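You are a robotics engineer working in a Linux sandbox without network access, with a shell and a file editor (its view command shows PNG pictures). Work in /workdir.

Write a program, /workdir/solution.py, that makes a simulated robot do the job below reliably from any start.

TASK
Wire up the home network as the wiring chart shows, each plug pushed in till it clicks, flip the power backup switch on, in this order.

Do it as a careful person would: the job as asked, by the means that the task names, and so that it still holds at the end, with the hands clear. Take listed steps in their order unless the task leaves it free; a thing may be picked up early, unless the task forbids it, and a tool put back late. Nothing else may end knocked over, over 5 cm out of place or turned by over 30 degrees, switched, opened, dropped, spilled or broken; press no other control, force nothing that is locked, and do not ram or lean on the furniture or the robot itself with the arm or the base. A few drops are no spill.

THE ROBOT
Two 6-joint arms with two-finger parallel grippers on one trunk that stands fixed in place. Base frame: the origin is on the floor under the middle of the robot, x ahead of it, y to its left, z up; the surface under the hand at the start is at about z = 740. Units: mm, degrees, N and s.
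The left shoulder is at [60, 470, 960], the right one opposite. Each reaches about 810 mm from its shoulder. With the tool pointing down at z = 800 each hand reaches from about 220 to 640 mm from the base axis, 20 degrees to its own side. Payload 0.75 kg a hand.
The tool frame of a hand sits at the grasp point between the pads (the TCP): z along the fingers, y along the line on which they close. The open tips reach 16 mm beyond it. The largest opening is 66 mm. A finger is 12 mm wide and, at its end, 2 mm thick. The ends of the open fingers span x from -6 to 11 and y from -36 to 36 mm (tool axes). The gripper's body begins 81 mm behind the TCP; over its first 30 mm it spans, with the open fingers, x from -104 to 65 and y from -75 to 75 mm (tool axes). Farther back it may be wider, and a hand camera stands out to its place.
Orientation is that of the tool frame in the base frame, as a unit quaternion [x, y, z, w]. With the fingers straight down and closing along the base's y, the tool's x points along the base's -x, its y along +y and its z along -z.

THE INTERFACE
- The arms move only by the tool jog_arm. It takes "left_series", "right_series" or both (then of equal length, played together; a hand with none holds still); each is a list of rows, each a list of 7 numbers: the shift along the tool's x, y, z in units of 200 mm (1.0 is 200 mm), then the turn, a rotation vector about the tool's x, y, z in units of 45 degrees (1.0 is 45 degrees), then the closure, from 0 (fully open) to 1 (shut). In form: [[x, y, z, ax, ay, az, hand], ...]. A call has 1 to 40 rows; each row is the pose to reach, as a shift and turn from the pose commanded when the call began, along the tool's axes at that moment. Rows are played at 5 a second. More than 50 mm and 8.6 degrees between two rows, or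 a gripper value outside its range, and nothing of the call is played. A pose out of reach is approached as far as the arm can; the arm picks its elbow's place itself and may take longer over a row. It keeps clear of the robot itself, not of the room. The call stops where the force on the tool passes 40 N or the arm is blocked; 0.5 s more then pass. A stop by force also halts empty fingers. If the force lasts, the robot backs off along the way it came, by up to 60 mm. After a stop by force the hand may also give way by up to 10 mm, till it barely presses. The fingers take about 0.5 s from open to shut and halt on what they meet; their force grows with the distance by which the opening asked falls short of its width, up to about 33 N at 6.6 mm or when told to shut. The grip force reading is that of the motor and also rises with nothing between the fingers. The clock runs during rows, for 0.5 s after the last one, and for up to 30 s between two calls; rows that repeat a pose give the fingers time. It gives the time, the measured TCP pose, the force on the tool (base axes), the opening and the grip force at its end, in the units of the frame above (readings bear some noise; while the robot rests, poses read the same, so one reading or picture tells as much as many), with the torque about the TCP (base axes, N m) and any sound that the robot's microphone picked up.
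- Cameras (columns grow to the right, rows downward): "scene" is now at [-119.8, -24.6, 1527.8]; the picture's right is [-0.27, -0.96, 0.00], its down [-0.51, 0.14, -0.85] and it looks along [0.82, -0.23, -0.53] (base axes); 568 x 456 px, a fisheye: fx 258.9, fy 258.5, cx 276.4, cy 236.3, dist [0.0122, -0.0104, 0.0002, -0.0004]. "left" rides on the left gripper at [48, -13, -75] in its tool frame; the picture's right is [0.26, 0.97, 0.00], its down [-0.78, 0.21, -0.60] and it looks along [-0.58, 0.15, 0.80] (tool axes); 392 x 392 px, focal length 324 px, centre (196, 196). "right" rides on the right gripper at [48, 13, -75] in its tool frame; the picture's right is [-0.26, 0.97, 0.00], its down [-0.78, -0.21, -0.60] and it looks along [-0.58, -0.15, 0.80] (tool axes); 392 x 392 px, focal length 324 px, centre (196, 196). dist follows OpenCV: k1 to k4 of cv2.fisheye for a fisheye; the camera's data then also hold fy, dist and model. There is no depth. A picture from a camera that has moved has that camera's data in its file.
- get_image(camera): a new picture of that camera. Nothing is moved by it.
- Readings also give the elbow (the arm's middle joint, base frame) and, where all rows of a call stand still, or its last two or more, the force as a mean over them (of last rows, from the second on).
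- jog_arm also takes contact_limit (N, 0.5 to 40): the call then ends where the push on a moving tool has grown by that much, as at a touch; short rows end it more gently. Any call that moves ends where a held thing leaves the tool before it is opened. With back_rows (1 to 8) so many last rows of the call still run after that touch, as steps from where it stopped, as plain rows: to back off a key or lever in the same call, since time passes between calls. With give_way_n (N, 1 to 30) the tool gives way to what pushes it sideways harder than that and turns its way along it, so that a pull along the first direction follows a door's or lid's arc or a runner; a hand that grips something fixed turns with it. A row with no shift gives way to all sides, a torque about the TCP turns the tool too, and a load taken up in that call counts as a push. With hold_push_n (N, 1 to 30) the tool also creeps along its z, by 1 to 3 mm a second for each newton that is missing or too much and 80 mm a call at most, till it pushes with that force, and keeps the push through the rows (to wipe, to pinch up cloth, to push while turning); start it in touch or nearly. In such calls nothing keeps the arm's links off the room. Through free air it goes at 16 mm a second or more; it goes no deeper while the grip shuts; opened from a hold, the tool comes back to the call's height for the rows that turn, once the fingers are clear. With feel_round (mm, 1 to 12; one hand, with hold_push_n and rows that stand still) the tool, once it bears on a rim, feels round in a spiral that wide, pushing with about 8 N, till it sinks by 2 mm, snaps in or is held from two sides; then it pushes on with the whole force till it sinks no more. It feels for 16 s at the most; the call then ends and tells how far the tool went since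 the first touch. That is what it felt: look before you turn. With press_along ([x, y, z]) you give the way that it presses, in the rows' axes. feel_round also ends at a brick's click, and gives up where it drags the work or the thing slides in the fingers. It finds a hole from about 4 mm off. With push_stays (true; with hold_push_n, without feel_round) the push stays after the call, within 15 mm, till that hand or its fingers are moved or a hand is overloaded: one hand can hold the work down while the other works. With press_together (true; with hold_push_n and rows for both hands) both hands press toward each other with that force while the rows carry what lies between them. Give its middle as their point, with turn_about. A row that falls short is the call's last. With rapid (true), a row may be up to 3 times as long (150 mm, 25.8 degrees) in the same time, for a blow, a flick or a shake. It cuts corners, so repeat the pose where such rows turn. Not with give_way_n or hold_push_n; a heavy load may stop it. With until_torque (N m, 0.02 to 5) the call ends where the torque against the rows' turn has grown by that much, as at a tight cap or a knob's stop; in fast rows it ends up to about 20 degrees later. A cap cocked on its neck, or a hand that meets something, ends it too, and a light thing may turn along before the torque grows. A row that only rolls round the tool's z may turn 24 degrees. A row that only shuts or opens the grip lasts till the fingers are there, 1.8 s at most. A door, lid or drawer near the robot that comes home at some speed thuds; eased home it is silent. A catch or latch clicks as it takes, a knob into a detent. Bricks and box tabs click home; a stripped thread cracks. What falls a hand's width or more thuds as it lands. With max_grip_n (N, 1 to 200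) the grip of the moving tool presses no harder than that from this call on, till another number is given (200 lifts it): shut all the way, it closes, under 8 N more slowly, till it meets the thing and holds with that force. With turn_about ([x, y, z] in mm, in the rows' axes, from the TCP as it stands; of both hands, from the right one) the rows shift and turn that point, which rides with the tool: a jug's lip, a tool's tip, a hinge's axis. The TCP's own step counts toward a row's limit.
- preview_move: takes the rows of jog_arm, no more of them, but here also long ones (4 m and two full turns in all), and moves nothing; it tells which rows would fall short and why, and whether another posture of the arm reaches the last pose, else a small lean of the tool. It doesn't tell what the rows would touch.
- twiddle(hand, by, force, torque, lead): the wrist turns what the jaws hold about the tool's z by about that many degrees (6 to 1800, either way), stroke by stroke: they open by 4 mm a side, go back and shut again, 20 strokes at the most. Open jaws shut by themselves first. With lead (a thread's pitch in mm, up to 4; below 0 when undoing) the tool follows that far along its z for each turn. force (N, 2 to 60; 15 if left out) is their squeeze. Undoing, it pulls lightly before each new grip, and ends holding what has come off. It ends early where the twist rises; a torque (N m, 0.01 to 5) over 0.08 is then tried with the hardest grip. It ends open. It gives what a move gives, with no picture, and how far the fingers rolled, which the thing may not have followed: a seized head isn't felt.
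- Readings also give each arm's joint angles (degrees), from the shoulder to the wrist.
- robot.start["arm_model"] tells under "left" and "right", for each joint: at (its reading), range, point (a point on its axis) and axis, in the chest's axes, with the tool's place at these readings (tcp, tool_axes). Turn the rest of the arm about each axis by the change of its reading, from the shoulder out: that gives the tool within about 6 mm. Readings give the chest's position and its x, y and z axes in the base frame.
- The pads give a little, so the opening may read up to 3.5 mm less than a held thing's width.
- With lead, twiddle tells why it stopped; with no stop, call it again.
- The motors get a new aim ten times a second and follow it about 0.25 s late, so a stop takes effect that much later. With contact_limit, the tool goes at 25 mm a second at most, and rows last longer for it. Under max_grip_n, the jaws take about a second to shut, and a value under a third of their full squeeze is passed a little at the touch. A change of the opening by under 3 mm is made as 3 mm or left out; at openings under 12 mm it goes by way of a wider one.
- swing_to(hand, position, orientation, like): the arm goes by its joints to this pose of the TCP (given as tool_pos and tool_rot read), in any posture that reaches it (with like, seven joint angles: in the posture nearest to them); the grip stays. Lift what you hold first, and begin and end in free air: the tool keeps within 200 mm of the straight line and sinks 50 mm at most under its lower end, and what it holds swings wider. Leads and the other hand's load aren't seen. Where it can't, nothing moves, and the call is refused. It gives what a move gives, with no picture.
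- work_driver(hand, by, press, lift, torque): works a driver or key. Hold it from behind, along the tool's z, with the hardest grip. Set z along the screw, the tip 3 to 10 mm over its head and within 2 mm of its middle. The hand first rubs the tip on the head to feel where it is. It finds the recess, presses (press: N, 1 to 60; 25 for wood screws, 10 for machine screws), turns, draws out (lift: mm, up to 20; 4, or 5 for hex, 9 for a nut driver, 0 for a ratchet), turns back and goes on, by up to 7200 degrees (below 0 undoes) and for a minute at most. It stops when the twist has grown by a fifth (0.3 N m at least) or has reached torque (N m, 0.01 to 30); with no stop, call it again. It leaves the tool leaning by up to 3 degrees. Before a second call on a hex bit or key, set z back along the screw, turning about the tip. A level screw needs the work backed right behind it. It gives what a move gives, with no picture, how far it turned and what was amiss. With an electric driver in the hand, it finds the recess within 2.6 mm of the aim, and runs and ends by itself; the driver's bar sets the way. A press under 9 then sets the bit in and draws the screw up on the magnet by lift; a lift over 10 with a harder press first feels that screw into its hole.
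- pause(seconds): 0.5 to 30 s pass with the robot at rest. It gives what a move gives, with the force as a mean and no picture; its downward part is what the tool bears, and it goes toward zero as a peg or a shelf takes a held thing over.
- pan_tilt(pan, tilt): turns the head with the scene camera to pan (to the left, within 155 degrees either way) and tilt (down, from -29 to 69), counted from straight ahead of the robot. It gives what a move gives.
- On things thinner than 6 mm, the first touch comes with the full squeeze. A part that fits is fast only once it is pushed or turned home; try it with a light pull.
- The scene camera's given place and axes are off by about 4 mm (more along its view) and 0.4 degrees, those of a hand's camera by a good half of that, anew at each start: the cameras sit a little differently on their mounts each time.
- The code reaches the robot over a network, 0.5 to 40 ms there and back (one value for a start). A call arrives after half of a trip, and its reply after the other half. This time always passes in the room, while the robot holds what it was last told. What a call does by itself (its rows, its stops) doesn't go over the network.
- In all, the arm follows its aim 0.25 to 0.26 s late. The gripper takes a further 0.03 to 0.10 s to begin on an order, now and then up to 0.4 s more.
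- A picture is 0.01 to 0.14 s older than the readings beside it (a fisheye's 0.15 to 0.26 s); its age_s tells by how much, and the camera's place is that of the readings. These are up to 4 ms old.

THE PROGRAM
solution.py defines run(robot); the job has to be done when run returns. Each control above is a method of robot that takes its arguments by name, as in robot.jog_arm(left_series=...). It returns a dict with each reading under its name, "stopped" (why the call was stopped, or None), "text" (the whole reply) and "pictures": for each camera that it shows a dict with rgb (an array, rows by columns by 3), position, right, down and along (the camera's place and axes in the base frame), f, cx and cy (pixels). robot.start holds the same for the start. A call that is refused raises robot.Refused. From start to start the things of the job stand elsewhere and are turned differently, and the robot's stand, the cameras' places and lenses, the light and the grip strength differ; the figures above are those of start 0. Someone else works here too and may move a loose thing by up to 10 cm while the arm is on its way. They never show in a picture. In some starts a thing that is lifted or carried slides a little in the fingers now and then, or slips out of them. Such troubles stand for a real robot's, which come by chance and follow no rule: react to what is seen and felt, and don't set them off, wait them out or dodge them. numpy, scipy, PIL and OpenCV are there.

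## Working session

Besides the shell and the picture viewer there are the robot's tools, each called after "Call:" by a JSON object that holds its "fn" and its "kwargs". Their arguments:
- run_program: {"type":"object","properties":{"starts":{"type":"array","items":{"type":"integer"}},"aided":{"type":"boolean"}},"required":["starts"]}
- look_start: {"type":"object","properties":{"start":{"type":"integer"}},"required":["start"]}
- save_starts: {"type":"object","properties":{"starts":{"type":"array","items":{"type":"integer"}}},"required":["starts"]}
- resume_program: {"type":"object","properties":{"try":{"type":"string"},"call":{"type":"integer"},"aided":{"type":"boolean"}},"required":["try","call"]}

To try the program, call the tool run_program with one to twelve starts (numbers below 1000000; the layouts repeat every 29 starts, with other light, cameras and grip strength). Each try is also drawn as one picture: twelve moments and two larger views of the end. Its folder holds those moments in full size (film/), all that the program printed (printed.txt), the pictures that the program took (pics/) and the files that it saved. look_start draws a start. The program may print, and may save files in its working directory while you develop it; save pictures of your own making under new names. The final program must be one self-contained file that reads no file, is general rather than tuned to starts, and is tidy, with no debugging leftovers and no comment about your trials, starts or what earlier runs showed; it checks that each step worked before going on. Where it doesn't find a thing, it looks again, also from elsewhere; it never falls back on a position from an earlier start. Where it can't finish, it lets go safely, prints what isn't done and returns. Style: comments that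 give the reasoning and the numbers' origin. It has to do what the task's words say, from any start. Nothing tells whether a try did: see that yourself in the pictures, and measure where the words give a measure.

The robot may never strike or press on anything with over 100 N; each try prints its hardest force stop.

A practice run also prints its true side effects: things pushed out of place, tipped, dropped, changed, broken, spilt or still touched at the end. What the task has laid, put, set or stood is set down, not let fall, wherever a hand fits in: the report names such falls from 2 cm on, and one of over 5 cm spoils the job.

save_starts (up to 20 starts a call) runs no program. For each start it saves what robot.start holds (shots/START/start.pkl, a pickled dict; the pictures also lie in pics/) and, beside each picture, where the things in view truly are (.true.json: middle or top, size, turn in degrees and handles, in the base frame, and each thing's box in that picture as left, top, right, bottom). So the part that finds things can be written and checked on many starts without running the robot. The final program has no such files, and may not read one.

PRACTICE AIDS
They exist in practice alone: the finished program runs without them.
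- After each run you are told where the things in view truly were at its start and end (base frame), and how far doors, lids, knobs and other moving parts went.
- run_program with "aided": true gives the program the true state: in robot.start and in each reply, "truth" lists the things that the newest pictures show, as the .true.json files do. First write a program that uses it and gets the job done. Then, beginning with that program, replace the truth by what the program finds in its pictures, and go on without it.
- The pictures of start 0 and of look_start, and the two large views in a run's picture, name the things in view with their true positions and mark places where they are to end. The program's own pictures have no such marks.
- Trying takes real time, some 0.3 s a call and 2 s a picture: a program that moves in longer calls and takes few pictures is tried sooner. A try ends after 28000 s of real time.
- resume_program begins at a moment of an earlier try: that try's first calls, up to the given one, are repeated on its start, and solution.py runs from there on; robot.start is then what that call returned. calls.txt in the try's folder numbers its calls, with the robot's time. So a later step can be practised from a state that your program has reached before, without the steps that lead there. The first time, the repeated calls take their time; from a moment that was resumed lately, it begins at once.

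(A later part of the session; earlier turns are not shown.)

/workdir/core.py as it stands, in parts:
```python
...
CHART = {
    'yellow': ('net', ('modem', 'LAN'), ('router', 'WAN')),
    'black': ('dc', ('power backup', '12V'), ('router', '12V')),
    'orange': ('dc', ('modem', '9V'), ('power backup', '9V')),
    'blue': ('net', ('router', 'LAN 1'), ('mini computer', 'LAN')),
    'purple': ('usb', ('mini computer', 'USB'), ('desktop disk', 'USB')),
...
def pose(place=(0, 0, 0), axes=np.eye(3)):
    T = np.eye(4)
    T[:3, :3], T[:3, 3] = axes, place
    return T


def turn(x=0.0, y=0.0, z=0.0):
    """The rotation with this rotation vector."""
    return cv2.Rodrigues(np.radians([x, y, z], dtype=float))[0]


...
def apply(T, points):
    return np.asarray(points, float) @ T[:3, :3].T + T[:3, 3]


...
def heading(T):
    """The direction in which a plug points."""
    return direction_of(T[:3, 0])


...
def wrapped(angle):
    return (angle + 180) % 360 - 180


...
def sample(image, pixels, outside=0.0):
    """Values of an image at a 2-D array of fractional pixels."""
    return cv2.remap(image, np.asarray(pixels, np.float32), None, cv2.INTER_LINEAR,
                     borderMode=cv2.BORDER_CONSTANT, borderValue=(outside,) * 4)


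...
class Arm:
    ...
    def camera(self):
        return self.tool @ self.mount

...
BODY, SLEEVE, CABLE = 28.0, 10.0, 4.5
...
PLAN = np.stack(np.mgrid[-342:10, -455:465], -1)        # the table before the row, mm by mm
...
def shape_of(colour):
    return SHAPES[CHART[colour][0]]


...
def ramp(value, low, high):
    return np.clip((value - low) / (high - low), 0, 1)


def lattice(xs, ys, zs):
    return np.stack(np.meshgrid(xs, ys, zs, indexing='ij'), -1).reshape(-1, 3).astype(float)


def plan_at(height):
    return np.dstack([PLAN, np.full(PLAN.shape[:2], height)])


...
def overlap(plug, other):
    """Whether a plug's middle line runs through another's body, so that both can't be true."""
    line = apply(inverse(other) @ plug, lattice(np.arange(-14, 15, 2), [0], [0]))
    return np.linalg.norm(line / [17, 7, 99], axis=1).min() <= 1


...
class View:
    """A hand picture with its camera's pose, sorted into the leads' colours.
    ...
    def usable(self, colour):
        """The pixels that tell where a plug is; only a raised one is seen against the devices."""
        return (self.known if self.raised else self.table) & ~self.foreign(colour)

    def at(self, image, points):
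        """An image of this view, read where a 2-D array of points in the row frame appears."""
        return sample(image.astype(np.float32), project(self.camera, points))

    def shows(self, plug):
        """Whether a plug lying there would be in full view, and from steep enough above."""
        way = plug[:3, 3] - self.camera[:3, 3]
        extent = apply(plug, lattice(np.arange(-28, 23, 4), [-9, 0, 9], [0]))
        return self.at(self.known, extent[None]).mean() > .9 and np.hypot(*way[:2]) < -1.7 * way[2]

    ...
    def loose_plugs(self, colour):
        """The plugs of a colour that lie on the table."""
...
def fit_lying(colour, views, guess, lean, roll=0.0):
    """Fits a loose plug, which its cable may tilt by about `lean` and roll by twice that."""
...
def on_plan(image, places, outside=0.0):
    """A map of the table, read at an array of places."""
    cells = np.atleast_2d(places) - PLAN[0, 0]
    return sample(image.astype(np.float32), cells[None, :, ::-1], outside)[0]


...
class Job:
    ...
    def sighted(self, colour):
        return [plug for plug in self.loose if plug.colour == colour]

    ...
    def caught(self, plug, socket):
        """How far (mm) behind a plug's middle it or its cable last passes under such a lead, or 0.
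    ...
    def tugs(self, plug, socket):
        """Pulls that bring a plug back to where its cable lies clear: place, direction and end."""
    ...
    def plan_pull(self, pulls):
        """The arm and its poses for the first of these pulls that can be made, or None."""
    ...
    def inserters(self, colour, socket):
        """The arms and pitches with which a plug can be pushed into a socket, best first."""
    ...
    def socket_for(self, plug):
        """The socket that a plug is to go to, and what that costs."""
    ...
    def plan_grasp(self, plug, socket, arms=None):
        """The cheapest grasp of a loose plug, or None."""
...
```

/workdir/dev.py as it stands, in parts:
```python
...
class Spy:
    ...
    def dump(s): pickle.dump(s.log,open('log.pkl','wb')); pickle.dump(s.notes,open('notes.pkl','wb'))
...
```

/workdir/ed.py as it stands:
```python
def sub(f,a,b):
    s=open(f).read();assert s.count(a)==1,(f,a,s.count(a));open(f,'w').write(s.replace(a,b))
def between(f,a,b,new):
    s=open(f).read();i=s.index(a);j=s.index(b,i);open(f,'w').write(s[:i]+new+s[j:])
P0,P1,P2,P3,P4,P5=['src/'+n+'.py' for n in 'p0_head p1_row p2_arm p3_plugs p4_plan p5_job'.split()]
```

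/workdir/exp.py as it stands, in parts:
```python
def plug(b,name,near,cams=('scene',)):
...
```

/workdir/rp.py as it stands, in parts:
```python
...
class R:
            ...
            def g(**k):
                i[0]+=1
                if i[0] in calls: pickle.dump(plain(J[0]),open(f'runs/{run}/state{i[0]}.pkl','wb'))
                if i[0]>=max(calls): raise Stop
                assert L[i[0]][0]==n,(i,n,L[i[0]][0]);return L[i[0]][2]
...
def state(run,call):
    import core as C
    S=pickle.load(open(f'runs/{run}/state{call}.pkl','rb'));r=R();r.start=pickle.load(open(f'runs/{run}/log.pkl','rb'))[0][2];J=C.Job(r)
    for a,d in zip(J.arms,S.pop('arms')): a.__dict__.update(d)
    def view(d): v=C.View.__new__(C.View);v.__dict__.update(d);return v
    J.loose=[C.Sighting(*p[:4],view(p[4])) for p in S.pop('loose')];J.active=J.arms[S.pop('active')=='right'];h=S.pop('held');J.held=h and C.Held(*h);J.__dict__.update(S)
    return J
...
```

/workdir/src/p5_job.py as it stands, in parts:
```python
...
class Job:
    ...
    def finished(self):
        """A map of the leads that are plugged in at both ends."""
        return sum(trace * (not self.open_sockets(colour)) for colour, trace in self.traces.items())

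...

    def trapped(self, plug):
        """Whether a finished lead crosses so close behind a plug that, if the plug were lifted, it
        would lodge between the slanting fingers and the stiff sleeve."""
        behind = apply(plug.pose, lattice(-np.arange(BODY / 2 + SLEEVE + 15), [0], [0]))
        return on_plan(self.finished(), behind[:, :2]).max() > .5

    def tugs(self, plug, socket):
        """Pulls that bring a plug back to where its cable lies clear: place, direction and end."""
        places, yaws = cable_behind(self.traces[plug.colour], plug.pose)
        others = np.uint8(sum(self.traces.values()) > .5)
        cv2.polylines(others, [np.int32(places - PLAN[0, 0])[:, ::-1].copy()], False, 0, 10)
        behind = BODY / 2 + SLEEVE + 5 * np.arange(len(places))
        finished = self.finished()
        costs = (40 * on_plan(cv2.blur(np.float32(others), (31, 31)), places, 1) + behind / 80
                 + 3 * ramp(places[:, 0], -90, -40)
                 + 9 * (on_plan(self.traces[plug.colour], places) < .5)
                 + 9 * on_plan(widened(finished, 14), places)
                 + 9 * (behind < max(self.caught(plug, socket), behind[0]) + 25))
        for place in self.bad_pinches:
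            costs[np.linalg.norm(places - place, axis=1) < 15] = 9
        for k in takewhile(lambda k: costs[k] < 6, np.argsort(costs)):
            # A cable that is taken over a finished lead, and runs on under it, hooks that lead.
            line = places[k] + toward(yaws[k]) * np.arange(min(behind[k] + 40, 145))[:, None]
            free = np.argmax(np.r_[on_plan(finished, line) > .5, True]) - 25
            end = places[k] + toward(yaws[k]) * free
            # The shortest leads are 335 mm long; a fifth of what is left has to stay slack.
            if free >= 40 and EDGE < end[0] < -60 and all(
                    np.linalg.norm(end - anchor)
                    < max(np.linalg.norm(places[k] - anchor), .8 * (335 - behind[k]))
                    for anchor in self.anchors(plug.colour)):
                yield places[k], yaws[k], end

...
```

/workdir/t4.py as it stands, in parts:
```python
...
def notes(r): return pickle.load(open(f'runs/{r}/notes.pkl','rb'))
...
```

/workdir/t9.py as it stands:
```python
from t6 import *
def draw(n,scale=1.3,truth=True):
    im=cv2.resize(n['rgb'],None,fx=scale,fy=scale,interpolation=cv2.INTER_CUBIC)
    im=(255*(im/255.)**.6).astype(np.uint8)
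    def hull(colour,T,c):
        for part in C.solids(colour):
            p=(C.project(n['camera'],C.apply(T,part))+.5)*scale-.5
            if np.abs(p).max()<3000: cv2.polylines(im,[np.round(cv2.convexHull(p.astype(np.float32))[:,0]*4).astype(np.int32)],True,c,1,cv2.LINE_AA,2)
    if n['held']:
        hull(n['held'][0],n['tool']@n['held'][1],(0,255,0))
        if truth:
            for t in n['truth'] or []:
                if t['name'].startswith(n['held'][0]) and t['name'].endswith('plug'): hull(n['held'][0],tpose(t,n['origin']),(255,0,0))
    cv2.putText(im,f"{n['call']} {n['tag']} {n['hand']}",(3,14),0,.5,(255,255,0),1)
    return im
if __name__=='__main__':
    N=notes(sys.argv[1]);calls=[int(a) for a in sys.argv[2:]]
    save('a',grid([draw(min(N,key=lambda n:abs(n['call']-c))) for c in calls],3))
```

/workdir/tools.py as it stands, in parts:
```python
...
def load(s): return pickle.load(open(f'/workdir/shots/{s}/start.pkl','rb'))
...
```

View /workdir/v/a.png

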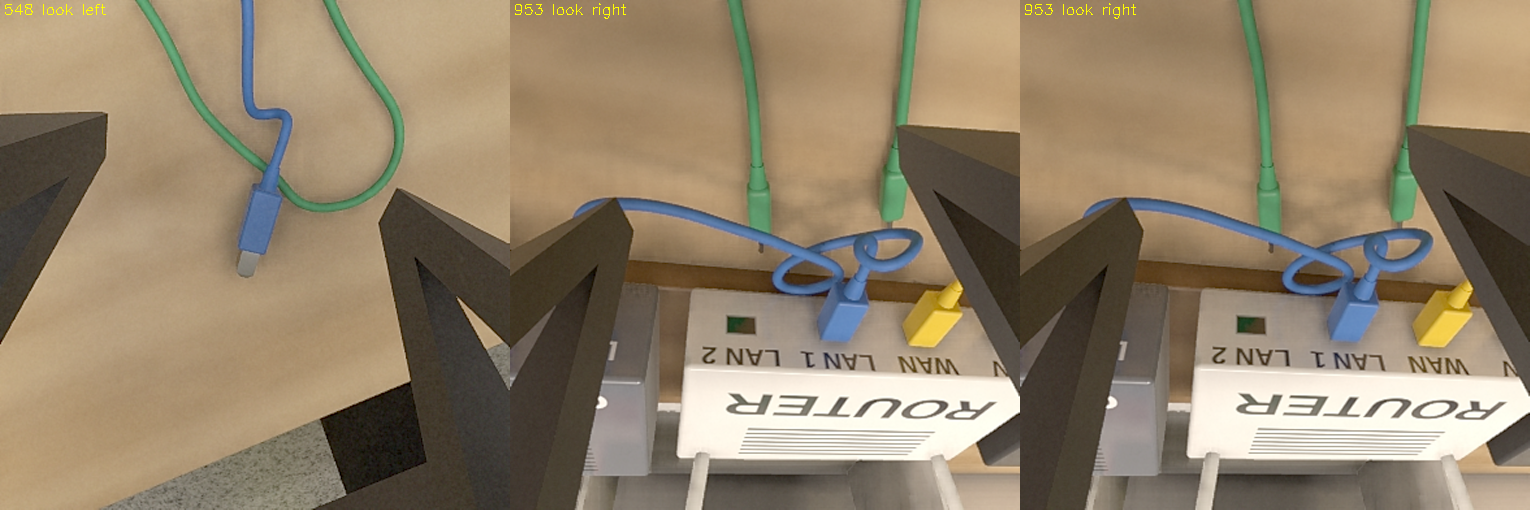

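```bash
cd /workdir && python rp.py 043_start1558 408 483 && cat > t60.py <<'E'
from rp import *
import core as C, numpy as np
np.set_printoptions(precision=1,suppress=True,linewidth=170)
for call in (408,483):
  J=state('043_start1558',call);J.spots={c:[] for c in C.CHART}
  for p in J.sighted('blue'):
    s,c=J.socket_for(p);g=J.plan_grasp(p,s)
    print(call,p.pose[:2,3],round(C.heading(p.pose)),s,round(c,1),g and (round(g.cost,1),g.arm.hand,g.socket),'caught',J.caught(p,s))
    print(' tugs',[(a.round(),round(b),c.round()) for a,b,c in list(J.tugs(p,s))[:2]], J.plan_pull(J.tugs(p,s)) is not None)
  for s in C.CHART['blue'][1:]: print(s,[(round(c,2),a.hand,p) for c,a,p in J.inserters('blue',s)][:9])
E
python t60.py; python tr.py 043_start1500 -a | cut -c1-200 | grep "blue\|green"; python tr.py 043_start1529 -a | cut -c1-200 | grep "blue\|green";python t9.py 043_start1558 407 482 515
```

```text
408 [ -42.9 -314.5] -16 ('mini computer', 'LAN') 0.2 (np.float64(0.1), 'right', ('mini computer', 'LAN')) caught 0
 tugs [(array([ -90., -301.]), 164, array([-152., -284.])), (array([ -95., -300.]), 164, array([-161., -281.]))] True
408 [ -28.  -252.9] 165 ('mini computer', 'LAN') 12.2 (np.float64(3.4), 'right', None) caught 0
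 tugs [] False
('router', 'LAN 1') [(0.04, 'left', 26), (0.08, 'left', 30), (0.12, 'left', 34), (0.16, 'left', 38), (np.float64(0.18), 'left', 22), (0.2, 'left', 42), (np.float64(1.08), 'left', 14)]
('mini computer', 'LAN') [(0.12, 'right', 34), (0.16, 'right', 38), (0.2, 'right', 42), (np.float64(0.29), 'right', 30), (np.float64(0.61), 'right', 26), (np.float64(0.95), 'right', 22)]
483 [ -53.1 -206.8] -56 ('router', 'LAN 1') 0 (np.float64(2.0), 'right', None) caught 0
 tugs [(array([ -90., -155.]), 127, array([-138.,  -92.])), (array([ -87., -159.]), 127, array([-132., -100.]))] True
('router', 'LAN 1') [(0.04, 'left', 26), (0.08, 'left', 30), (0.12, 'left', 34), (0.16, 'left', 38), (np.float64(0.18), 'left', 22), (0.2, 'left', 42), (np.float64(1.08), 'left', 14)]
('mini computer', 'LAN') [(0.12, 'right', 34), (0.16, 'right', 38), (0.2, 'right', 42), (np.float64(0.28), 'right', 30), (np.float64(0.6), 'right', 26), (np.float64(0.93), 'right', 22)]
   [411] blue [-43 -315] yaw -16 x0.2 right p34 -131 room [14 14] cov 0 end 1 [-16 0 -2] H
   [468] blue [-57 -216] yaw -56 x0.0 right p26 None room [14 14] cov 0 end 2 [-56 0 -2] lay [-200 -208] -110
   [518] DRAG tugs blue from call 499 [(-197, -205, -136)] [[-156, -166], [-110, -121]] -> [(-121, -195, -111)]
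   [521] blue [-123 -195] yaw -113 x0.0 right p10 None room [14 14] cov 0 end 2 [-113 0 -2] lay [-200 -80] -163
   [558] blue [-175 -89] yaw 167 x0.0 left p9 None room [0 5] cov 0 end 2 [166 17 11] lay [-190 -8] 145
   [612] DRAG tugs blue from call 593 [(-164, -34, 131)] [[-126, -82], [-72, -139]] -> [(-160, -37, 129)]
   [615] DRAG tugs blue from call 616 [(-161, -38, 128)] None -> [(-161, -38, 128)]
   [629] DRAG swings blue from call 619 [(-163, -39, 127)] [[-163, -43], [-175, -144]] -> [(-166, -38, 133)]
   [629] SWEEP blue 0 n=5
   [631] SWEEP blue -40 n=5
   [638] blue [-171 -35] yaw 130 x0.0 right p25 None room [3 5] cov 0 end 2 [130 9 18] lay [-220 -16] 136
   [672] blue [-198 -42] yaw 142 x0.0 left p22 -22 room [4 0] cov 0 end 2 [144 10 15] m H
   [880] DRAG green from call 851 right [(-239, -115, 118), (-303, -148, 116), (-303, -453, 164)] -> [(-232, -273, 75), (-301, -262, 77)]
   [883] green [-233 -272] yaw 76 x0.0 right p22 -392.5 room [14 14] cov 0 end 1 [75 1 -10] lay LIFT (-220, -102, 0, -40) (-130, -432, -60, 0) [-200 -202] m H
   [959] green [-239 -157] yaw 100 x0.0 right p22 -219 room [14 14] cov 0 end 2 [100 2 -9] H
   [410] blue [-43 -314] yaw -16 x0.2 right p34 -131 room [14 14] cov 0 end 1 [-16 -1 -2] H
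   [467] blue [-55 -211] yaw -56 x0.0 right p26 None room [14 14] cov 0 end 2 [-56 -1 -3] lay [-170 -216] -97
   [499] blue [-167 -216] yaw -122 x0.0 right p26 None room [14 14] cov 0 end 2 [-122 1 -2] lay [-260 -128] -163
   [533] blue [-244 -122] yaw 143 x0.0 right p26 None room [14 14] cov 0 end 2 [141 8 -10] lay [-210 -56] 120
   [564] blue [-213 -56] yaw 114 x0.0 left p21 -22 room [0 0] cov 0 end 2 [114 6 -11] H
   [795] DRAG green from call 766 right [(-248, -56, 108), (-302, -73, 107), (-303, -408, 164)] -> [(-233, -227, 75), (-300, -219, 75)]
   [798] green [-234 -226] yaw 75 x0.0 right p22 -392.5 room [14 14] cov 0 end 1 [74 1 -13] lay LIFT (-220, -102, 0, -40) (-130, -432, -60, 0) [-200 -202] H
   [857] green [-239 -155] yaw 101 x0.0 right p22 -219 room [14 14] cov 0 end 2 [101 1 -2] H
```

View /workdir/v/a.png

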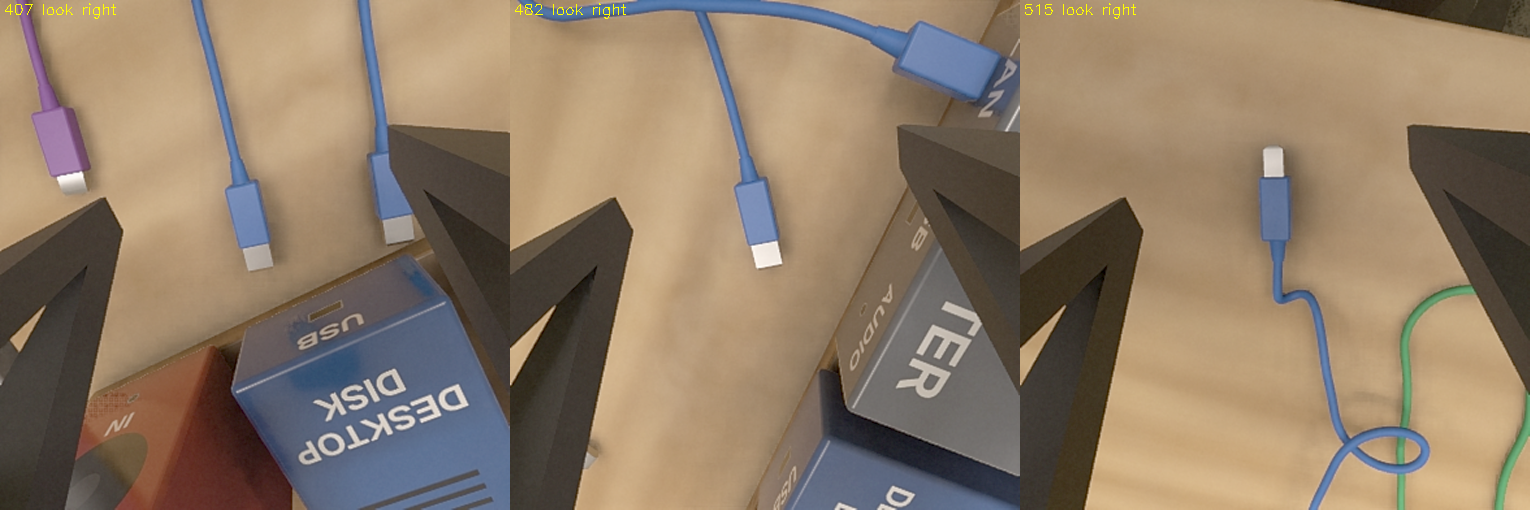

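```bash
cd /workdir && grep -n "def \|^class " src/p3_plugs.py && sed -n '/def shows/,/^def fit_/p' src/p3_plugs.py | head -120
```

```text
23:def shape_of(colour):
27:def same_plug(one, other):
32:def ramp(value, low, high):
36:def lattice(xs, ys, zs):
40:def plan_at(height):
45:def solids(colour):
59:def silhouette(camera, colour, plug, margin):
69:def overlap(plug, other):
75:def outside_by(pixels, cloud):
83:class View:
89:    def __init__(self, rgb, camera, known, raised):
119:    def foreign(self, colour, margin=2):
124:    def usable(self, colour):
128:    def at(self, image, points):
132:    def shows(self, plug):
138:    def scale(self, plug):
142:    def outside(self, pixels, plug, *parts):
146:    def near_body(self, pixels, colour, plug, margin):
157:    def outline(self, colour):
167:    def agreement(self, colour, plug):
176:    def loose_plugs(self, colour):
208:    def sighting(self, colour, plug):
230:def fit_plug(colour, views, place, prior, sigma, reach=3.0):
244:        def residuals(x):
255:def fit_lying(colour, views, guess, lean, roll=0.0):
257:    def resting(x, y, lift, roll, tilt, yaw):
266:def fit_held(colour, view, plug, doubt=1.5):
274:def fit_seated(colour, view, plug):
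282:    def hanging(gap, y, z, *angles):    # the farther out it is, the more it can turn in the mouth
    def shows(self, plug):
        """Whether a plug lying there would be in full view, and from steep enough above."""
        way = plug[:3, 3] - self.camera[:3, 3]
        extent = apply(plug, lattice(np.arange(-28, 23, 4), [-9, 0, 9], [0]))
        return self.at(self.known, extent[None]).mean() > .9 and np.hypot(*way[:2]) < -1.7 * way[2]

    def scale(self, plug):
        """Pixels per mm at a plug."""
        return FOCAL / np.linalg.norm(plug[:3, 3] - self.camera[:3, 3])

    def outside(self, pixels, plug, *parts):
        return np.min([outside_by(pixels, project(self.camera, apply(plug, part)))
                       for part in parts], 0)

    def near_body(self, pixels, colour, plug, margin):
        """The pixels around a plug's body; the far end of the sleeve, where the cable goes on,
        is left out."""
        body, _, nose = solids(colour)
        scale = self.scale(plug)
        pixels = pixels[np.abs(pixels - project(self.camera, plug[:3, 3])).max(1) < 32 * scale]
        near = self.outside(pixels, plug, np.vstack([body, (-BODY / 2 - 4, 0, 0)])) < margin * scale
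        if colour == 'black':           # the metal nose may look black as well
            near &= self.outside(pixels, plug, nose + [3, 0, 0]) > .5 * scale
        return pixels[near]

    def outline(self, colour):
        """The places between pixels at which a colour ends, other than behind something."""
        share, known = self.share[colour], self.usable(colour)
        edges = []
        for s, k, order in ((share, known, 1), (share.T, known.T, -1)):
            row, column = np.nonzero(((s[:, 1:] > .5) != (s[:, :-1] > .5)) & k[:, 1:] & k[:, :-1])
            a, b = s[row, column], s[row, column + 1]
            edges.append(np.c_[column + (.5 - a) / (b - a), row][:, ::order])
        return np.vstack(edges)

    def agreement(self, colour, plug):
        """How well a plug in this pose agrees with the picture, from 0 to 1."""
        pixels = np.argwhere(self.usable(colour)[::2, ::2])[:, ::-1] * 2
        pixels = self.near_body(pixels, colour, plug, 3)
        model = self.outside(pixels, plug, *solids(colour)[:2]) < 0
        seen = self.share[colour][pixels[:, 1], pixels[:, 0]] > .5
        # At least 160 square mm of it have to show; a pixel here stands for four.
        return (model & seen).sum() / max((model | seen).sum(), 40 * self.scale(plug) ** 2)

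    def loose_plugs(self, colour):
        """The plugs of a colour that lie on the table."""
        shape = shape_of(colour)
        signs = (2 * ramp(self.share[colour], .35, .6) - 1) * self.usable(colour)
        plan = self.at(signs, plan_at(shape.height / 2))
        # Only a plug is 7 mm wide; there its pattern is tried in all directions: the colour on
        # the body and behind it, none of it beside the body and ahead of it.
        spots = np.argwhere(cv2.blur(plan, (7, 7))[::2, ::2] > .7)[:2000] * 2
        if not len(spots):
            return []
        w = shape.width / 2
        zones = [(np.arange(-12, 13, 2), np.linspace(1.5 - w, w - 1.5, 4), .4),
                 (np.arange(-32, -15, 2), [-1, 1], .15), (np.arange(20, 33, 2), [-3, 0, 3], -.25),
                 (np.arange(-22, 12, 4), [-w - 4, w + 4], -.2)]
        pattern = np.vstack([lattice(xs, ys, [weight / len(xs) / len(ys)])
                             for xs, ys, weight in zones])
        yaws = np.arange(-180, 180, 10)
        scores = np.array([sample(plan, (spots[:, None] + pattern[:, :2] @ turn(z=yaw)[:2, :2].T)
                                  [..., ::-1]) @ pattern[:, 2] for yaw in yaws])
        fits, found = [], []
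        while scores.max() > .5 and len(fits) < 12:
            k, n = np.unravel_index(scores.argmax(), scores.shape)
            guess = pose((*PLAN[tuple(spots[n])], 0), turn(z=yaws[k]))
            plug, agreement = fit_lying(colour, [self], guess, lean=2)
            fits.append((agreement + scores[k, n] / 2, agreement, plug))
            scores[np.ix_(np.cos(np.radians(yaws - yaws[k])) > 0,
                          np.linalg.norm(spots - spots[n], axis=1) < 12)] = 0
        for _, agreement, plug in sorted(fits, key=lambda fit: -fit[0]):
            if agreement > .7 and not any(overlap(plug, other) for other in found):
                found.append(plug)
        return [self.sighting(colour, plug) for plug in found if self.shows(plug)]

    def sighting(self, colour, plug):
        shape = shape_of(colour)
        others = (np.any(list(self.lead.values()), 0) & self.table
                  & ~silhouette(self.camera, colour, plug, 2))
        flat = pose((*plug[:2, 3], 0), turn(z=heading(plug)))
        away = np.arange(15)
        room = []
        for side in (1, -1):
            flank = apply(flat, lattice(ALONG, side * (shape.width / 2 + away), [CABLE / 2]))
            taken = self.at(others, flank.reshape(len(ALONG), -1, 3)) > .5
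            taken = taken[:, 1:] & taken[:, :-1]        # anything thinner is a rim of shadow
            room.append(np.where(taken.any(1), taken.argmax(1), away[-1]))
        top = lattice(np.minimum(ALONG, BODY / 2 + shape.nose - 2), [-3, 0, 3], [shape.height + 1])
        # Sleeve and nose are thin, so a cable that passes under them shows right beside them.
        top[np.abs(top[:, 0]) > BODY / 2] *= (1, 0, .65)
        top = apply(flat, top).reshape(len(ALONG), -1, 3)
        covered = self.at(self.foreign(colour, 0), top).max(1) > .5
        if colour != 'black':           # near the nose, black can't be told from its metal
            covered |= (self.at(self.lead['black'], top).max(1) > .5) & (ALONG < BODY / 2 - 3)
        return Sighting(colour, plug, np.array(room), covered, self)


def fit_plug(colour, views, place, prior, sigma, reach=3.0):
```

```bash
cd /workdir && sed -n 83,131p src/p3_plugs.py && cat > t61.py <<'E'
from rp import *
import core as C, numpy as np
np.set_printoptions(precision=1,suppress=True,linewidth=170)
J=state('043_start1558',408)
a,b=J.sighted('blue')
print(a.view.camera[:3,3],b.view.camera[:3,3])
v=b.view
old=C.fit_lying
def spy(colour,views,guess,lean,roll=0):
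    r=old(colour,views,guess,lean,roll);print(guess[:2,3],round(C.heading(guess)),'->',r[0][:3,3],round(C.heading(r[0])),round(r[1],2),v.shows(r[0]));return r
C.fit_lying=spy
v.loose_plugs('blue')
E
python t61.py; cat j1.py | head -70 | cut -c1-180
```

```text
class View:
    """A hand picture with its camera's pose, sorted into the leads' colours.

    Only the known pixels count: those not hidden by the fingers or by plugs in their sockets.
    """

    def __init__(self, rgb, camera, known, raised):
        self.camera, self.known, self.raised = camera, known, raised
        way = PIXEL_RAYS @ camera[:3, :3].T
        spot = camera[:3, 3] + way * (camera[2, 3] / np.maximum(-way[..., 2:], 1e-3))
        # The wood reaches from the table's near edge to the board and to the next bench.
        self.table = known & (spot[..., 0] > -342) & (spot[..., 0] < 2) & (spot[..., 1] > -455)
        smooth = cv2.GaussianBlur(rgb.astype(np.float32), (0, 0), .7) + 8     # 8 tames dark noise
        wood = np.median(smooth[self.table if self.table.sum() > 2000 else known], 0)
        light = np.log(smooth / wood)
        tint = light[..., ::2] - light[..., 1:2]
        hue = (np.degrees(np.arctan2(tint[..., 1], tint[..., 0])) + 120) % 360 - 120
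        depth = np.hypot(tint[..., 0], tint[..., 1])
        self.share = {colour: ramp(depth / full, .1, .9) * ramp(hue, low - 6, low + 6)
                      * ramp(hue, high + 6, high - 6)
                      for colour, (low, high, full) in TINTS.items()}
        coloured = np.max(list(self.share.values()), 0)
        # Black plastic may be glossy and shaded wood dark, so black is told by its lack of the
        # wood's warmth.  The wood's own is found by closing over anything narrower than 24 mm.
        warmth = np.exp(light[..., ::2] - GREY) @ np.float32([1, -1])
        size = int(np.clip(24 * FOCAL / camera[2, 3], 15, 91)) | 1
        around = cv2.morphologyEx(cv2.blur(warmth * (known & (coloured < .3)), (3, 3)),
                                  cv2.MORPH_CLOSE, np.ones((size, size)))
        self.share['black'] = (ramp(warmth / np.maximum(around, .05), .85, -.05)
                               * ramp(cv2.dilate(coloured, None), .8, .55)
                               * ramp(light[..., 1], .05, -.2))     # metal is brighter than wood
        # From near, the shade beside a cable is half black; from afar, so is a black cable.
        black = np.interp(camera[2, 3], (180, 280), (.75, .45))
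        self.lead = {colour: share > (black if colour == 'black' else .5)
                     for colour, share in self.share.items()}

    def foreign(self, colour, margin=2):
        """Pixels of other leads, which may lie over a plug of this colour."""
        others = np.max([self.share[name] for name in TINTS if name != colour], 0)
        return cv2.dilate((others > .6).astype(np.uint8), np.ones((2 * margin + 1,) * 2)) > 0

    def usable(self, colour):
        """The pixels that tell where a plug is; only a raised one is seen against the devices."""
        return (self.known if self.raised else self.table) & ~self.foreign(colour)

    def at(self, image, points):
        """An image of this view, read where a 2-D array of points in the row frame appears."""
        return sample(image.astype(np.float32), project(self.camera, points))

[ -67.8 -278.8  191.6] [-299.2 -342.9  287.6]
[ -38. -313.] -10 -> [ -42.  -313.1    6.7] -15 0.94 True
[ -32. -253.] -180 -> [ -28.  -252.9    6.7] 165 0.89 True
[ -50. -313.] -180 -> [ -46.6 -312.3    6.7] 168 0.84 True
[ -44. -251.] -180 -> [ -43.  -251.9    6.9] -176 0.58 True
[ -24. -253.] -10 -> [ -25.9 -253.3    6.6] -15 0.93 True
[ -20. -255.] -160 -> [ -24.6 -255.6    6.9] -178 0.72 True
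[ -62. -309.] -180 -> [ -62.  -311.3    6.8] -177 0.52 True
[ -50. -313.] -20 -> [ -42.6 -313.1    6.9] -15 0.95 True
[ -36. -255.] -30 -> [ -26.2 -253.3    6.7] -15 0.94 True
[ -38. -313.] 150 -> [ -42.9 -312.9    6.6] 165 0.87 True
[ -12. -255.] -10 -> [ -25.3 -253.3    6.6] -15 0.93 True
import sys
def ypr(P): return Rotation.from_matrix(P[:3,:3]).as_euler('ZYX',degrees=True).round().astype(int)
Base=Job
FILM=False
ONLY=tuple(CHART)
class Job(Base):
    def __init__(s,r): Base.__init__(s,r);s.out=open('trace.txt','w')
    def say(s,*a): print(f"[{len(s.robot.log)-1}]",*a,file=s.out,flush=True)
    def err(s,col,P):
        r=[r for n,k,r in s.robot.log if n=='get_image'][-1];c=apply(P,((shape_of(col).nose-10)/2,0,0))
        T=[t for t in r.get('truth',[]) if t['name'].startswith(col) and t['name'].endswith('plug') and np.linalg.norm(t['centre']-ORIGIN-c)<25]
        if not T: return None
        t=min(T,key=lambda t:np.linalg.norm(t['centre']-ORIGIN-c));return np.r_[turn(z=-heading(P))@(c-(t['centre']-ORIGIN)),ypr(P)[1]-(90-t['tilt'])].round(1)
    def observe(s,*a,**k):
        v=Base.observe(s,*a,**k);a=s.active;r=s.robot.log[-1][2]
        s.robot.notes.append(dict(call=len(s.robot.log)-1,tag=sys._getframe(1).f_code.co_name,hand=a.hand,rgb=r['pictures'][a.hand]['rgb'],camera=a.camera,tool=a.tool,mount=a.mount
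        return v
    def plan_grasp(s,plug,k,arms=None):
        g=Base.plan_grasp(s,plug,k,arms)
        if arms: s.say('  lies',ypr(plug.pose),'err',s.err(plug.colour,plug.pose),g and (g.socket,round(g.opening)))
        return g
    def found(s): s.say('  found',[(p.colour[:3],*p.pose[:2,3].round().astype(int).tolist()) for p in s.loose])
    def survey(s): s.say('SWEEP 0');Base.survey(s);s.found()
    def sweep(s,col,c): s.say('SWEEP',col,c);Base.sweep(s,col,c);s.found()
    def draw_out(s,col,avoid):
        s.plan=None;n=len(s.robot.log)
        try: r=Base.draw_out(s,col,avoid)
        except Setback as e: s.say('DRAG',col,'SETBACK',e);raise
        if r: s.say(f'DRAG {col} from call {n}',s.plan[0].hand,'off' if avoid.any() else '',[(*T[:2,3].round().astype(int).tolist(),round(s.plan[0].yaw(T))) for T in (s.plan[1][0],
        return r
    def drag(s,*a):
        try: return Base.drag(s,*a)
        except Setback as e: s.say('DRAG  SETBACK',e);raise
    def pull(s,col,pulls):
        n=len(s.robot.log);s.plan=None;was=[(*p.pose[:2,3].round().astype(int).tolist(),round(heading(p.pose))) for p in s.sighted(col)];r=Base.pull(s,col,pulls)
        s.say(f'DRAG {pulls.__name__} {col} from call {n}',was,s.plan and [T[:2,3].round().astype(int).tolist() for T in s.plan[1]],'->',[(*p.pose[:2,3].round().astype(int).tolist(
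    def plan_pull(s,*a): s.plan=Base.plan_pull(s,*a);return s.plan
    def lift_out(s):
        a=s.active;M=a.move;n=[]
        def move(T,*k,**kw):
            M(T,*k,**kw);P=T@s.held[1]
            n.append((*P[:2,3].round().astype(int).tolist(),*ypr(P)[:2].tolist()))
            if FILM and P[2,3]>70: cv2.imwrite(f'lift_{len(s.robot.log):04}.png',s.robot.get_image(camera='scene')['pictures']['scene']['rgb'][...,::-1])
        a.move=move
        try: r=Base.lift_out(s)
        finally: del a.move
        s.say('  lay LIFT',*n[-2:],r.round());return r
    def wire(s,c):
        r=Base.wire(s,c)
        if not r: s.say('SWEEP GAVE UP',c)
        return r
    def start_over(s,c):
        s.say('SWEEP START OVER',c)
        try: Base.start_over(s,c)
        except Setback as e: s.say('  SETBACK start over',e);raise
        s.say('DRAG after start over',[(*p.pose[:2,3].round().astype(int).tolist(),round(heading(p.pose))) for p in s.sighted(c)])
    def strain(s,f):
        a=s.active;P=a.press;log=[];x=a.tool[0,3];h=len(a.heard)
        def press(t,sl,f,p): r=P(t,sl,f,p);log.append((int(f[0]),round(float(a.tool[0,3]-x),1)));return r
        a.press=press
        try: return Base.strain(s,f)
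        finally:
            del a.press
            if f[0]<0: s.say('DRAG pulled',log,a.heard[h:])
    def plan_drag(s,*a): s.plan=Base.plan_drag(s,*a);return s.plan
    def take(s,plug,k,g):
        s.say('TAKE',plug.colour,plug.pose[:2,3].round(),f'yaw {heading(plug.pose):.0f} cost {g.cost:.1f} x{s.socket_for(plug)[1]:.1f} {g.arm.hand} p{np.degrees(np.arccos(-g.tool[2
        try: return Base.take(s,plug,k,g)
        except Setback as e: s.say('  SETBACK',e);raise
    def check_grip(s):
```

```bash
cd /workdir && grep -n "notes.append" j1.py | cut -c150-420 && cat > t62.py <<'E'
# all fits of loose_plugs in logged look pictures, with features for telling the direction
import pickle,sys,glob,numpy as np,core as C,cv2
cv2.setNumThreads(1)
YOFFS={2:-100,3:-50,11:100,12:50,14:-100,19:100,23:50,27:-200,28:-100}
out=[]
for d in sorted(glob.glob('runs/04[023]_start*'))[int(sys.argv[1])::2]:
    S=int(d.split('start')[-1]);O=np.array([548,85+YOFFS.get(S%29,0),740.])
    log=pickle.load(open(d+'/log.pkl','rb'))
    for n in pickle.load(open(d+'/notes.pkl','rb')):
        if n.get('tag')!='look':continue
        T=[t for t in log[n['call']][2].get('truth',[]) if t['name'].endswith('plug') and t['centre'][2]-740<25]
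        v=C.View(n['rgb'],n['camera'],n['known'],False)
        for col in {t['name'].split()[0] for t in T}:
            shape=C.shape_of(col);signs=(2*C.ramp(v.share[col],.35,.6)-1)*v.usable(col);plan=v.at(signs,C.plan_at(shape.height/2))
            spots=np.argwhere(cv2.blur(plan,(7,7))[::2,::2]>.7)[:2000]*2
            if not len(spots):continue
            w=shape.width/2
            zones=[(np.arange(-12,13,2),np.linspace(1.5-w,w-1.5,4),.4),(np.arange(-32,-15,2),[-1,1],.15),(np.arange(20,33,2),[-3,0,3],-.25),(np.arange(-22,12,4),[-w-4,w+4],-.2)]
            pattern=np.vstack([C.lattice(xs,ys,[wt/len(xs)/len(ys)]) for xs,ys,wt in zones]);yaws=np.arange(-180,180,10)
            scores=np.array([C.sample(plan,(spots[:,None]+pattern[:,:2]@C.turn(z=y)[:2,:2].T)[...,::-1])@pattern[:,2] for y in yaws]);fits=[]
            while scores.max()>.5 and len(fits)<12:
                k,m=np.unravel_index(scores.argmax(),scores.shape)
                P,a=C.fit_lying(col,[v],C.pose((*C.PLAN[tuple(spots[m])],0),C.turn(z=yaws[k])),lean=2)
                flat=C.pose((*P[:2,3],0),C.turn(z=C.heading(P)))
                g=C.apply(flat,C.lattice(np.arange(-70,1),np.arange(-25,26),[C.CABLE/2+1])).reshape(71,51,3)
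                fits.append(dict(P=P,a=a,s=float(scores[k,m]),shows=v.shows(P),patch=np.float16(v.at(signs,g))))
                scores[np.ix_(np.cos(np.radians(yaws-yaws[k]))>0,np.linalg.norm(spots-spots[m],axis=1)<12)]=0
            out.append(dict(run=d,call=n['call'],col=col,fits=fits,T=[(t['centre']-O,t.get('turn') or t.get('yaw') or 0,t.get('tilt')) for t in T if t['name'].startswith(col)]))
pickle.dump(out,open(f'dir{sys.argv[1]}.pkl','wb'))
E
export OMP_NUM_THREADS=1 OPENBLAS_NUM_THREADS=1; (timeout 560 python t62.py 0 > o0.txt 2>&1 &) ; timeout 560 python t62.py 1; sleep 5; cat o0.txt; ls -la dir*.pkl
```

```text
a.camera,tool=a.tool,mount=a.mount,free=v.known,opening=a.opening,truth=r.get('truth'),origin=ORIGIN,held=s.held and tuple(s.held),seated=dict(s.seated)))
Traceback (most recent call last):
  File "/workdir/t62.py", line 12, in <module>
    v=C.View(n['rgb'],n['camera'],n['known'],False)
                                  ~^^^^^^^^^
KeyError: 'known'Traceback (most recent call last):
  File "/workdir/t62.py", line 12, in <module>
    v=C.View(n['rgb'],n['camera'],n['known'],False)
                                  ~^^^^^^^^^
KeyError: 'known'
ls: cannot access 'dir*.pkl': No such file or directory
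```

```bash
cd /workdir && sed -i "s/n\['known'\]/n['free']/" t62.py && export OMP_NUM_THREADS=1 OPENBLAS_NUM_THREADS=1; (python t62.py 0 > o0.txt 2>&1 &) ; python t62.py 1; while pgrep -f "t62.py 0" >/dev/null; do sleep 3; done; cat o0.txt; ls -la dir*.pkl
```

```text
-rw-r--r-- 1 agent agent 45491213 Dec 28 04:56 dir0.pkl
-rw-r--r-- 1 agent agent 42573221 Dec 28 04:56 dir1.pkl
```

```bash
cd /workdir && cat > t63.py <<'E'
import pickle,numpy as np,core as C,cv2,collections
D=pickle.load(open('dir0.pkl','rb'))+pickle.load(open('dir1.pkl','rb'))
def cable(f,lo=4,hi=26):
    p=np.float32(f['patch']);r=np.arange(lo,hi,2.);best=-1
    for b in np.radians(np.arange(-40,41,5)):
        pts=np.c_[25+r*np.sin(b),70-22-r*np.cos(b)]
        best=max(best,C.sample(p,pts[None])[0].mean())
    return best
for d in D:
    for f in d['fits']: f['c']=cable(f)
def chosen(d,key):
    found=[]
    for f in sorted(d['fits'],key=lambda f:-key(f)):
        if f['a']>.7 and not any(C.overlap(f['P'],o['P']) for o in found): found.append(f)
    return [f for f in found if f['shows']]
def judge(d,f):
    near=[t for t in d['T'] if np.linalg.norm(t[0][:2]-f['P'][:2,3])<14]
    if not near: return 'ghost'
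    e=abs(C.wrapped(C.heading(f['P'])-near[0][1]-90))
    return 'ok' if e<30 else 'rev' if e>150 else 'other'
rules={'old':lambda f:f['a']+f['s']/2}
for w in (.05,.1,.2): rules[f'c{w}']=lambda f,w=w:f['a']+f['s']/2+w*f['c']
rules['ac']=lambda f:f['a']+.15*f['c']
for name,key in rules.items():
    print(name,collections.Counter(judge(d,f) for d in D for f in chosen(d,key)))
key=rules['c0.1']
for d in D:
    a,b=chosen(d,rules['old']),chosen(d,key)
    for f in a:
        g=[g for g in b if np.linalg.norm((g['P']-f['P'])[:2,3])<14]
        if not g or abs(C.wrapped(C.heading(g[0]['P'])-C.heading(f['P'])))>90:
            print(d['run'][5:],d['call'],d['col'],f['P'][:2,3].round(),judge(d,f),'a s c',*np.round([f['a'],f['s'],f['c']],2),'->',g and (judge(d,g[0]),*np.round([g[0]['a'],g[0]['s'],g[0]['c']],2).tolist()))
print('left reversed, early calls')
for d in D:
    for f in chosen(d,key):
        if judge(d,f)=='rev' and d['call']<80: print(d['run'][5:],d['call'],d['col'],f['P'][:2,3].round(),*np.round([f['a'],f['s'],f['c']],2))
E
python t63.py | cut -c1-170 | head -70
```

```text
old Counter({'ok': 2243, 'rev': 49, 'other': 17, 'ghost': 12})
c0.05 Counter({'ok': 2254, 'rev': 40, 'other': 17, 'ghost': 12})
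c0.1 Counter({'ok': 2255, 'rev': 39, 'other': 17, 'ghost': 12})
c0.2 Counter({'ok': 2255, 'rev': 39, 'other': 17, 'ghost': 12})
ac Counter({'ok': 2254, 'rev': 39, 'other': 17, 'ghost': 12})
040_start736 51 black [-23. 245.] rev a s c 0.82 0.85 0.0 -> ('ok', 0.88, 0.72, 0.98)
042_start21 72 blue [ -28. -253.] rev a s c 0.92 0.87 -0.05 -> ('ok', 0.97, 0.71, 0.96)
043_start1500 72 blue [ -27. -253.] rev a s c 0.92 0.85 -0.06 -> ('ok', 0.97, 0.71, 0.98)
043_start1558 72 blue [ -28. -253.] rev a s c 0.89 0.86 -0.09 -> ('ok', 0.93, 0.71, 0.98)
043_start1677 51 black [-22. 283.] rev a s c 0.79 0.77 0.0 -> ('ok', 0.79, 0.7, 0.92)
040_start831 51 black [-26. 320.] rev a s c 0.84 0.81 0.05 -> ('ok', 0.82, 0.72, 0.95)
042_start1274 51 black [-15. 371.] rev a s c 0.8 0.73 0.0 -> ('ok', 0.83, 0.63, 0.79)
042_start1332 332 black [-317.   33.] rev a s c 0.92 0.77 0.13 -> ('ok', 0.94, 0.7, 1.0)
043_start1529 72 blue [ -29. -253.] rev a s c 0.88 0.87 -0.03 -> ('ok', 0.95, 0.71, 0.98)
043_start1707 51 black [-25. 383.] rev a s c 0.83 0.79 0.01 -> ('ok', 0.84, 0.69, 0.96)
left reversed, early calls
```

```bash
cd /workdir && cat > fix7.py <<'E'
from ed import *
sub(P3,'''    def loose_plugs(self, colour):
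''','''    def tail(self, signs, plug):
        """How clearly a cable runs on from a plug's sleeve, bent by up to 40 degrees: -1 to 1."""
        end = (*apply(plug, (-BODY / 2 - SLEEVE + 2, 0, 0))[:2], CABLE - 1)
        line = lattice(-np.arange(4, 26, 2), [0], [0])
        lines = [apply(pose(end, turn(z=heading(plug) + bend)), line) for bend in range(-40, 41, 5)]
        return self.at(signs, np.array(lines)).mean(1).max()

    def loose_plugs(self, colour):
''')
sub(P3,'''            fits.append((agreement + scores[k, n] / 2, agreement, plug))
''','''            # A shiny nose may pass for the sleeve, so the cable decides which end is which.
            merit = agreement + scores[k, n] / 2 + self.tail(signs, plug) / 10
            fits.append((merit, agreement, plug))
''')
between(P5,'    def trapped(self, plug):','    def tugs(self, plug, socket):','''    def trapped(self, plug):
        """Whether a finished lead hangs over a plug or close behind it.  If the plug were lifted,
        that would lodge between the slanting fingers and the stiff sleeve."""
        # A cable that hangs 30 mm high appears up to 20 mm away from where it is.
        line = apply(plug.pose, lattice(np.arange(-40, 31), [0], [0]))
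        return on_plan(self.finished(), line[:, :2]).max() > .5

''')
E
python fix7.py && ./build.sh j1.py && grep -n "def trapped" -A10 src/p5_job.py | head -14 && python t61.py | tail -1 && cat > t64.py <<'E'
from rp import *
import core as C, numpy as np
J=state('043_start1558',408);v=J.sighted('blue')[1].view
print([(p.pose[:2,3].round(),round(C.heading(p.pose))) for p in v.loose_plugs('blue')])
J.loose=v.loose_plugs('blue');J.spots={c:[] for c in C.CHART}
for p in J.sighted('blue'):
    s,c=J.socket_for(p);g=J.plan_grasp(p,s)
    print(p.pose[:2,3],round(C.heading(p.pose)),s,round(c,1),g and (round(g.cost,1),g.arm.hand,g.socket))
E
python t64.py
```

```text
364:    def trapped(self, plug):
365-        """Whether a finished lead hangs over a plug or close behind it.  If the plug were lifted,
366-        that would lodge between the slanting fingers and the stiff sleeve."""
367-        # A cable that hangs 30 mm high appears up to 20 mm away from where it is.
368-        line = apply(plug.pose, lattice(np.arange(-40, 31), [0], [0]))
369-        return on_plan(self.finished(), line[:, :2]).max() > .5
370-
371-    def tugs(self, plug, socket):
372-        """Pulls that bring a plug back to where its cable lies clear: place, direction and end."""
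373-        places, yaws = cable_behind(self.traces[plug.colour], plug.pose)
374-        others = np.uint8(sum(self.traces.values()) > .5)
[ -12. -255.] -10 -> [ -25.3 -253.3    6.6] -15 0.93 True
[(array([ -42., -313.]), -15), (array([ -26., -253.]), -15)]
[ -41.96479335 -313.11977715] -15 ('mini computer', 'LAN') 12.2 (np.float64(0.1), 'right', ('mini computer', 'LAN'))
[ -25.94080997 -253.25351335] -15 ('router', 'LAN 1') 0.6 (np.float64(2.0), 'right', None)
```

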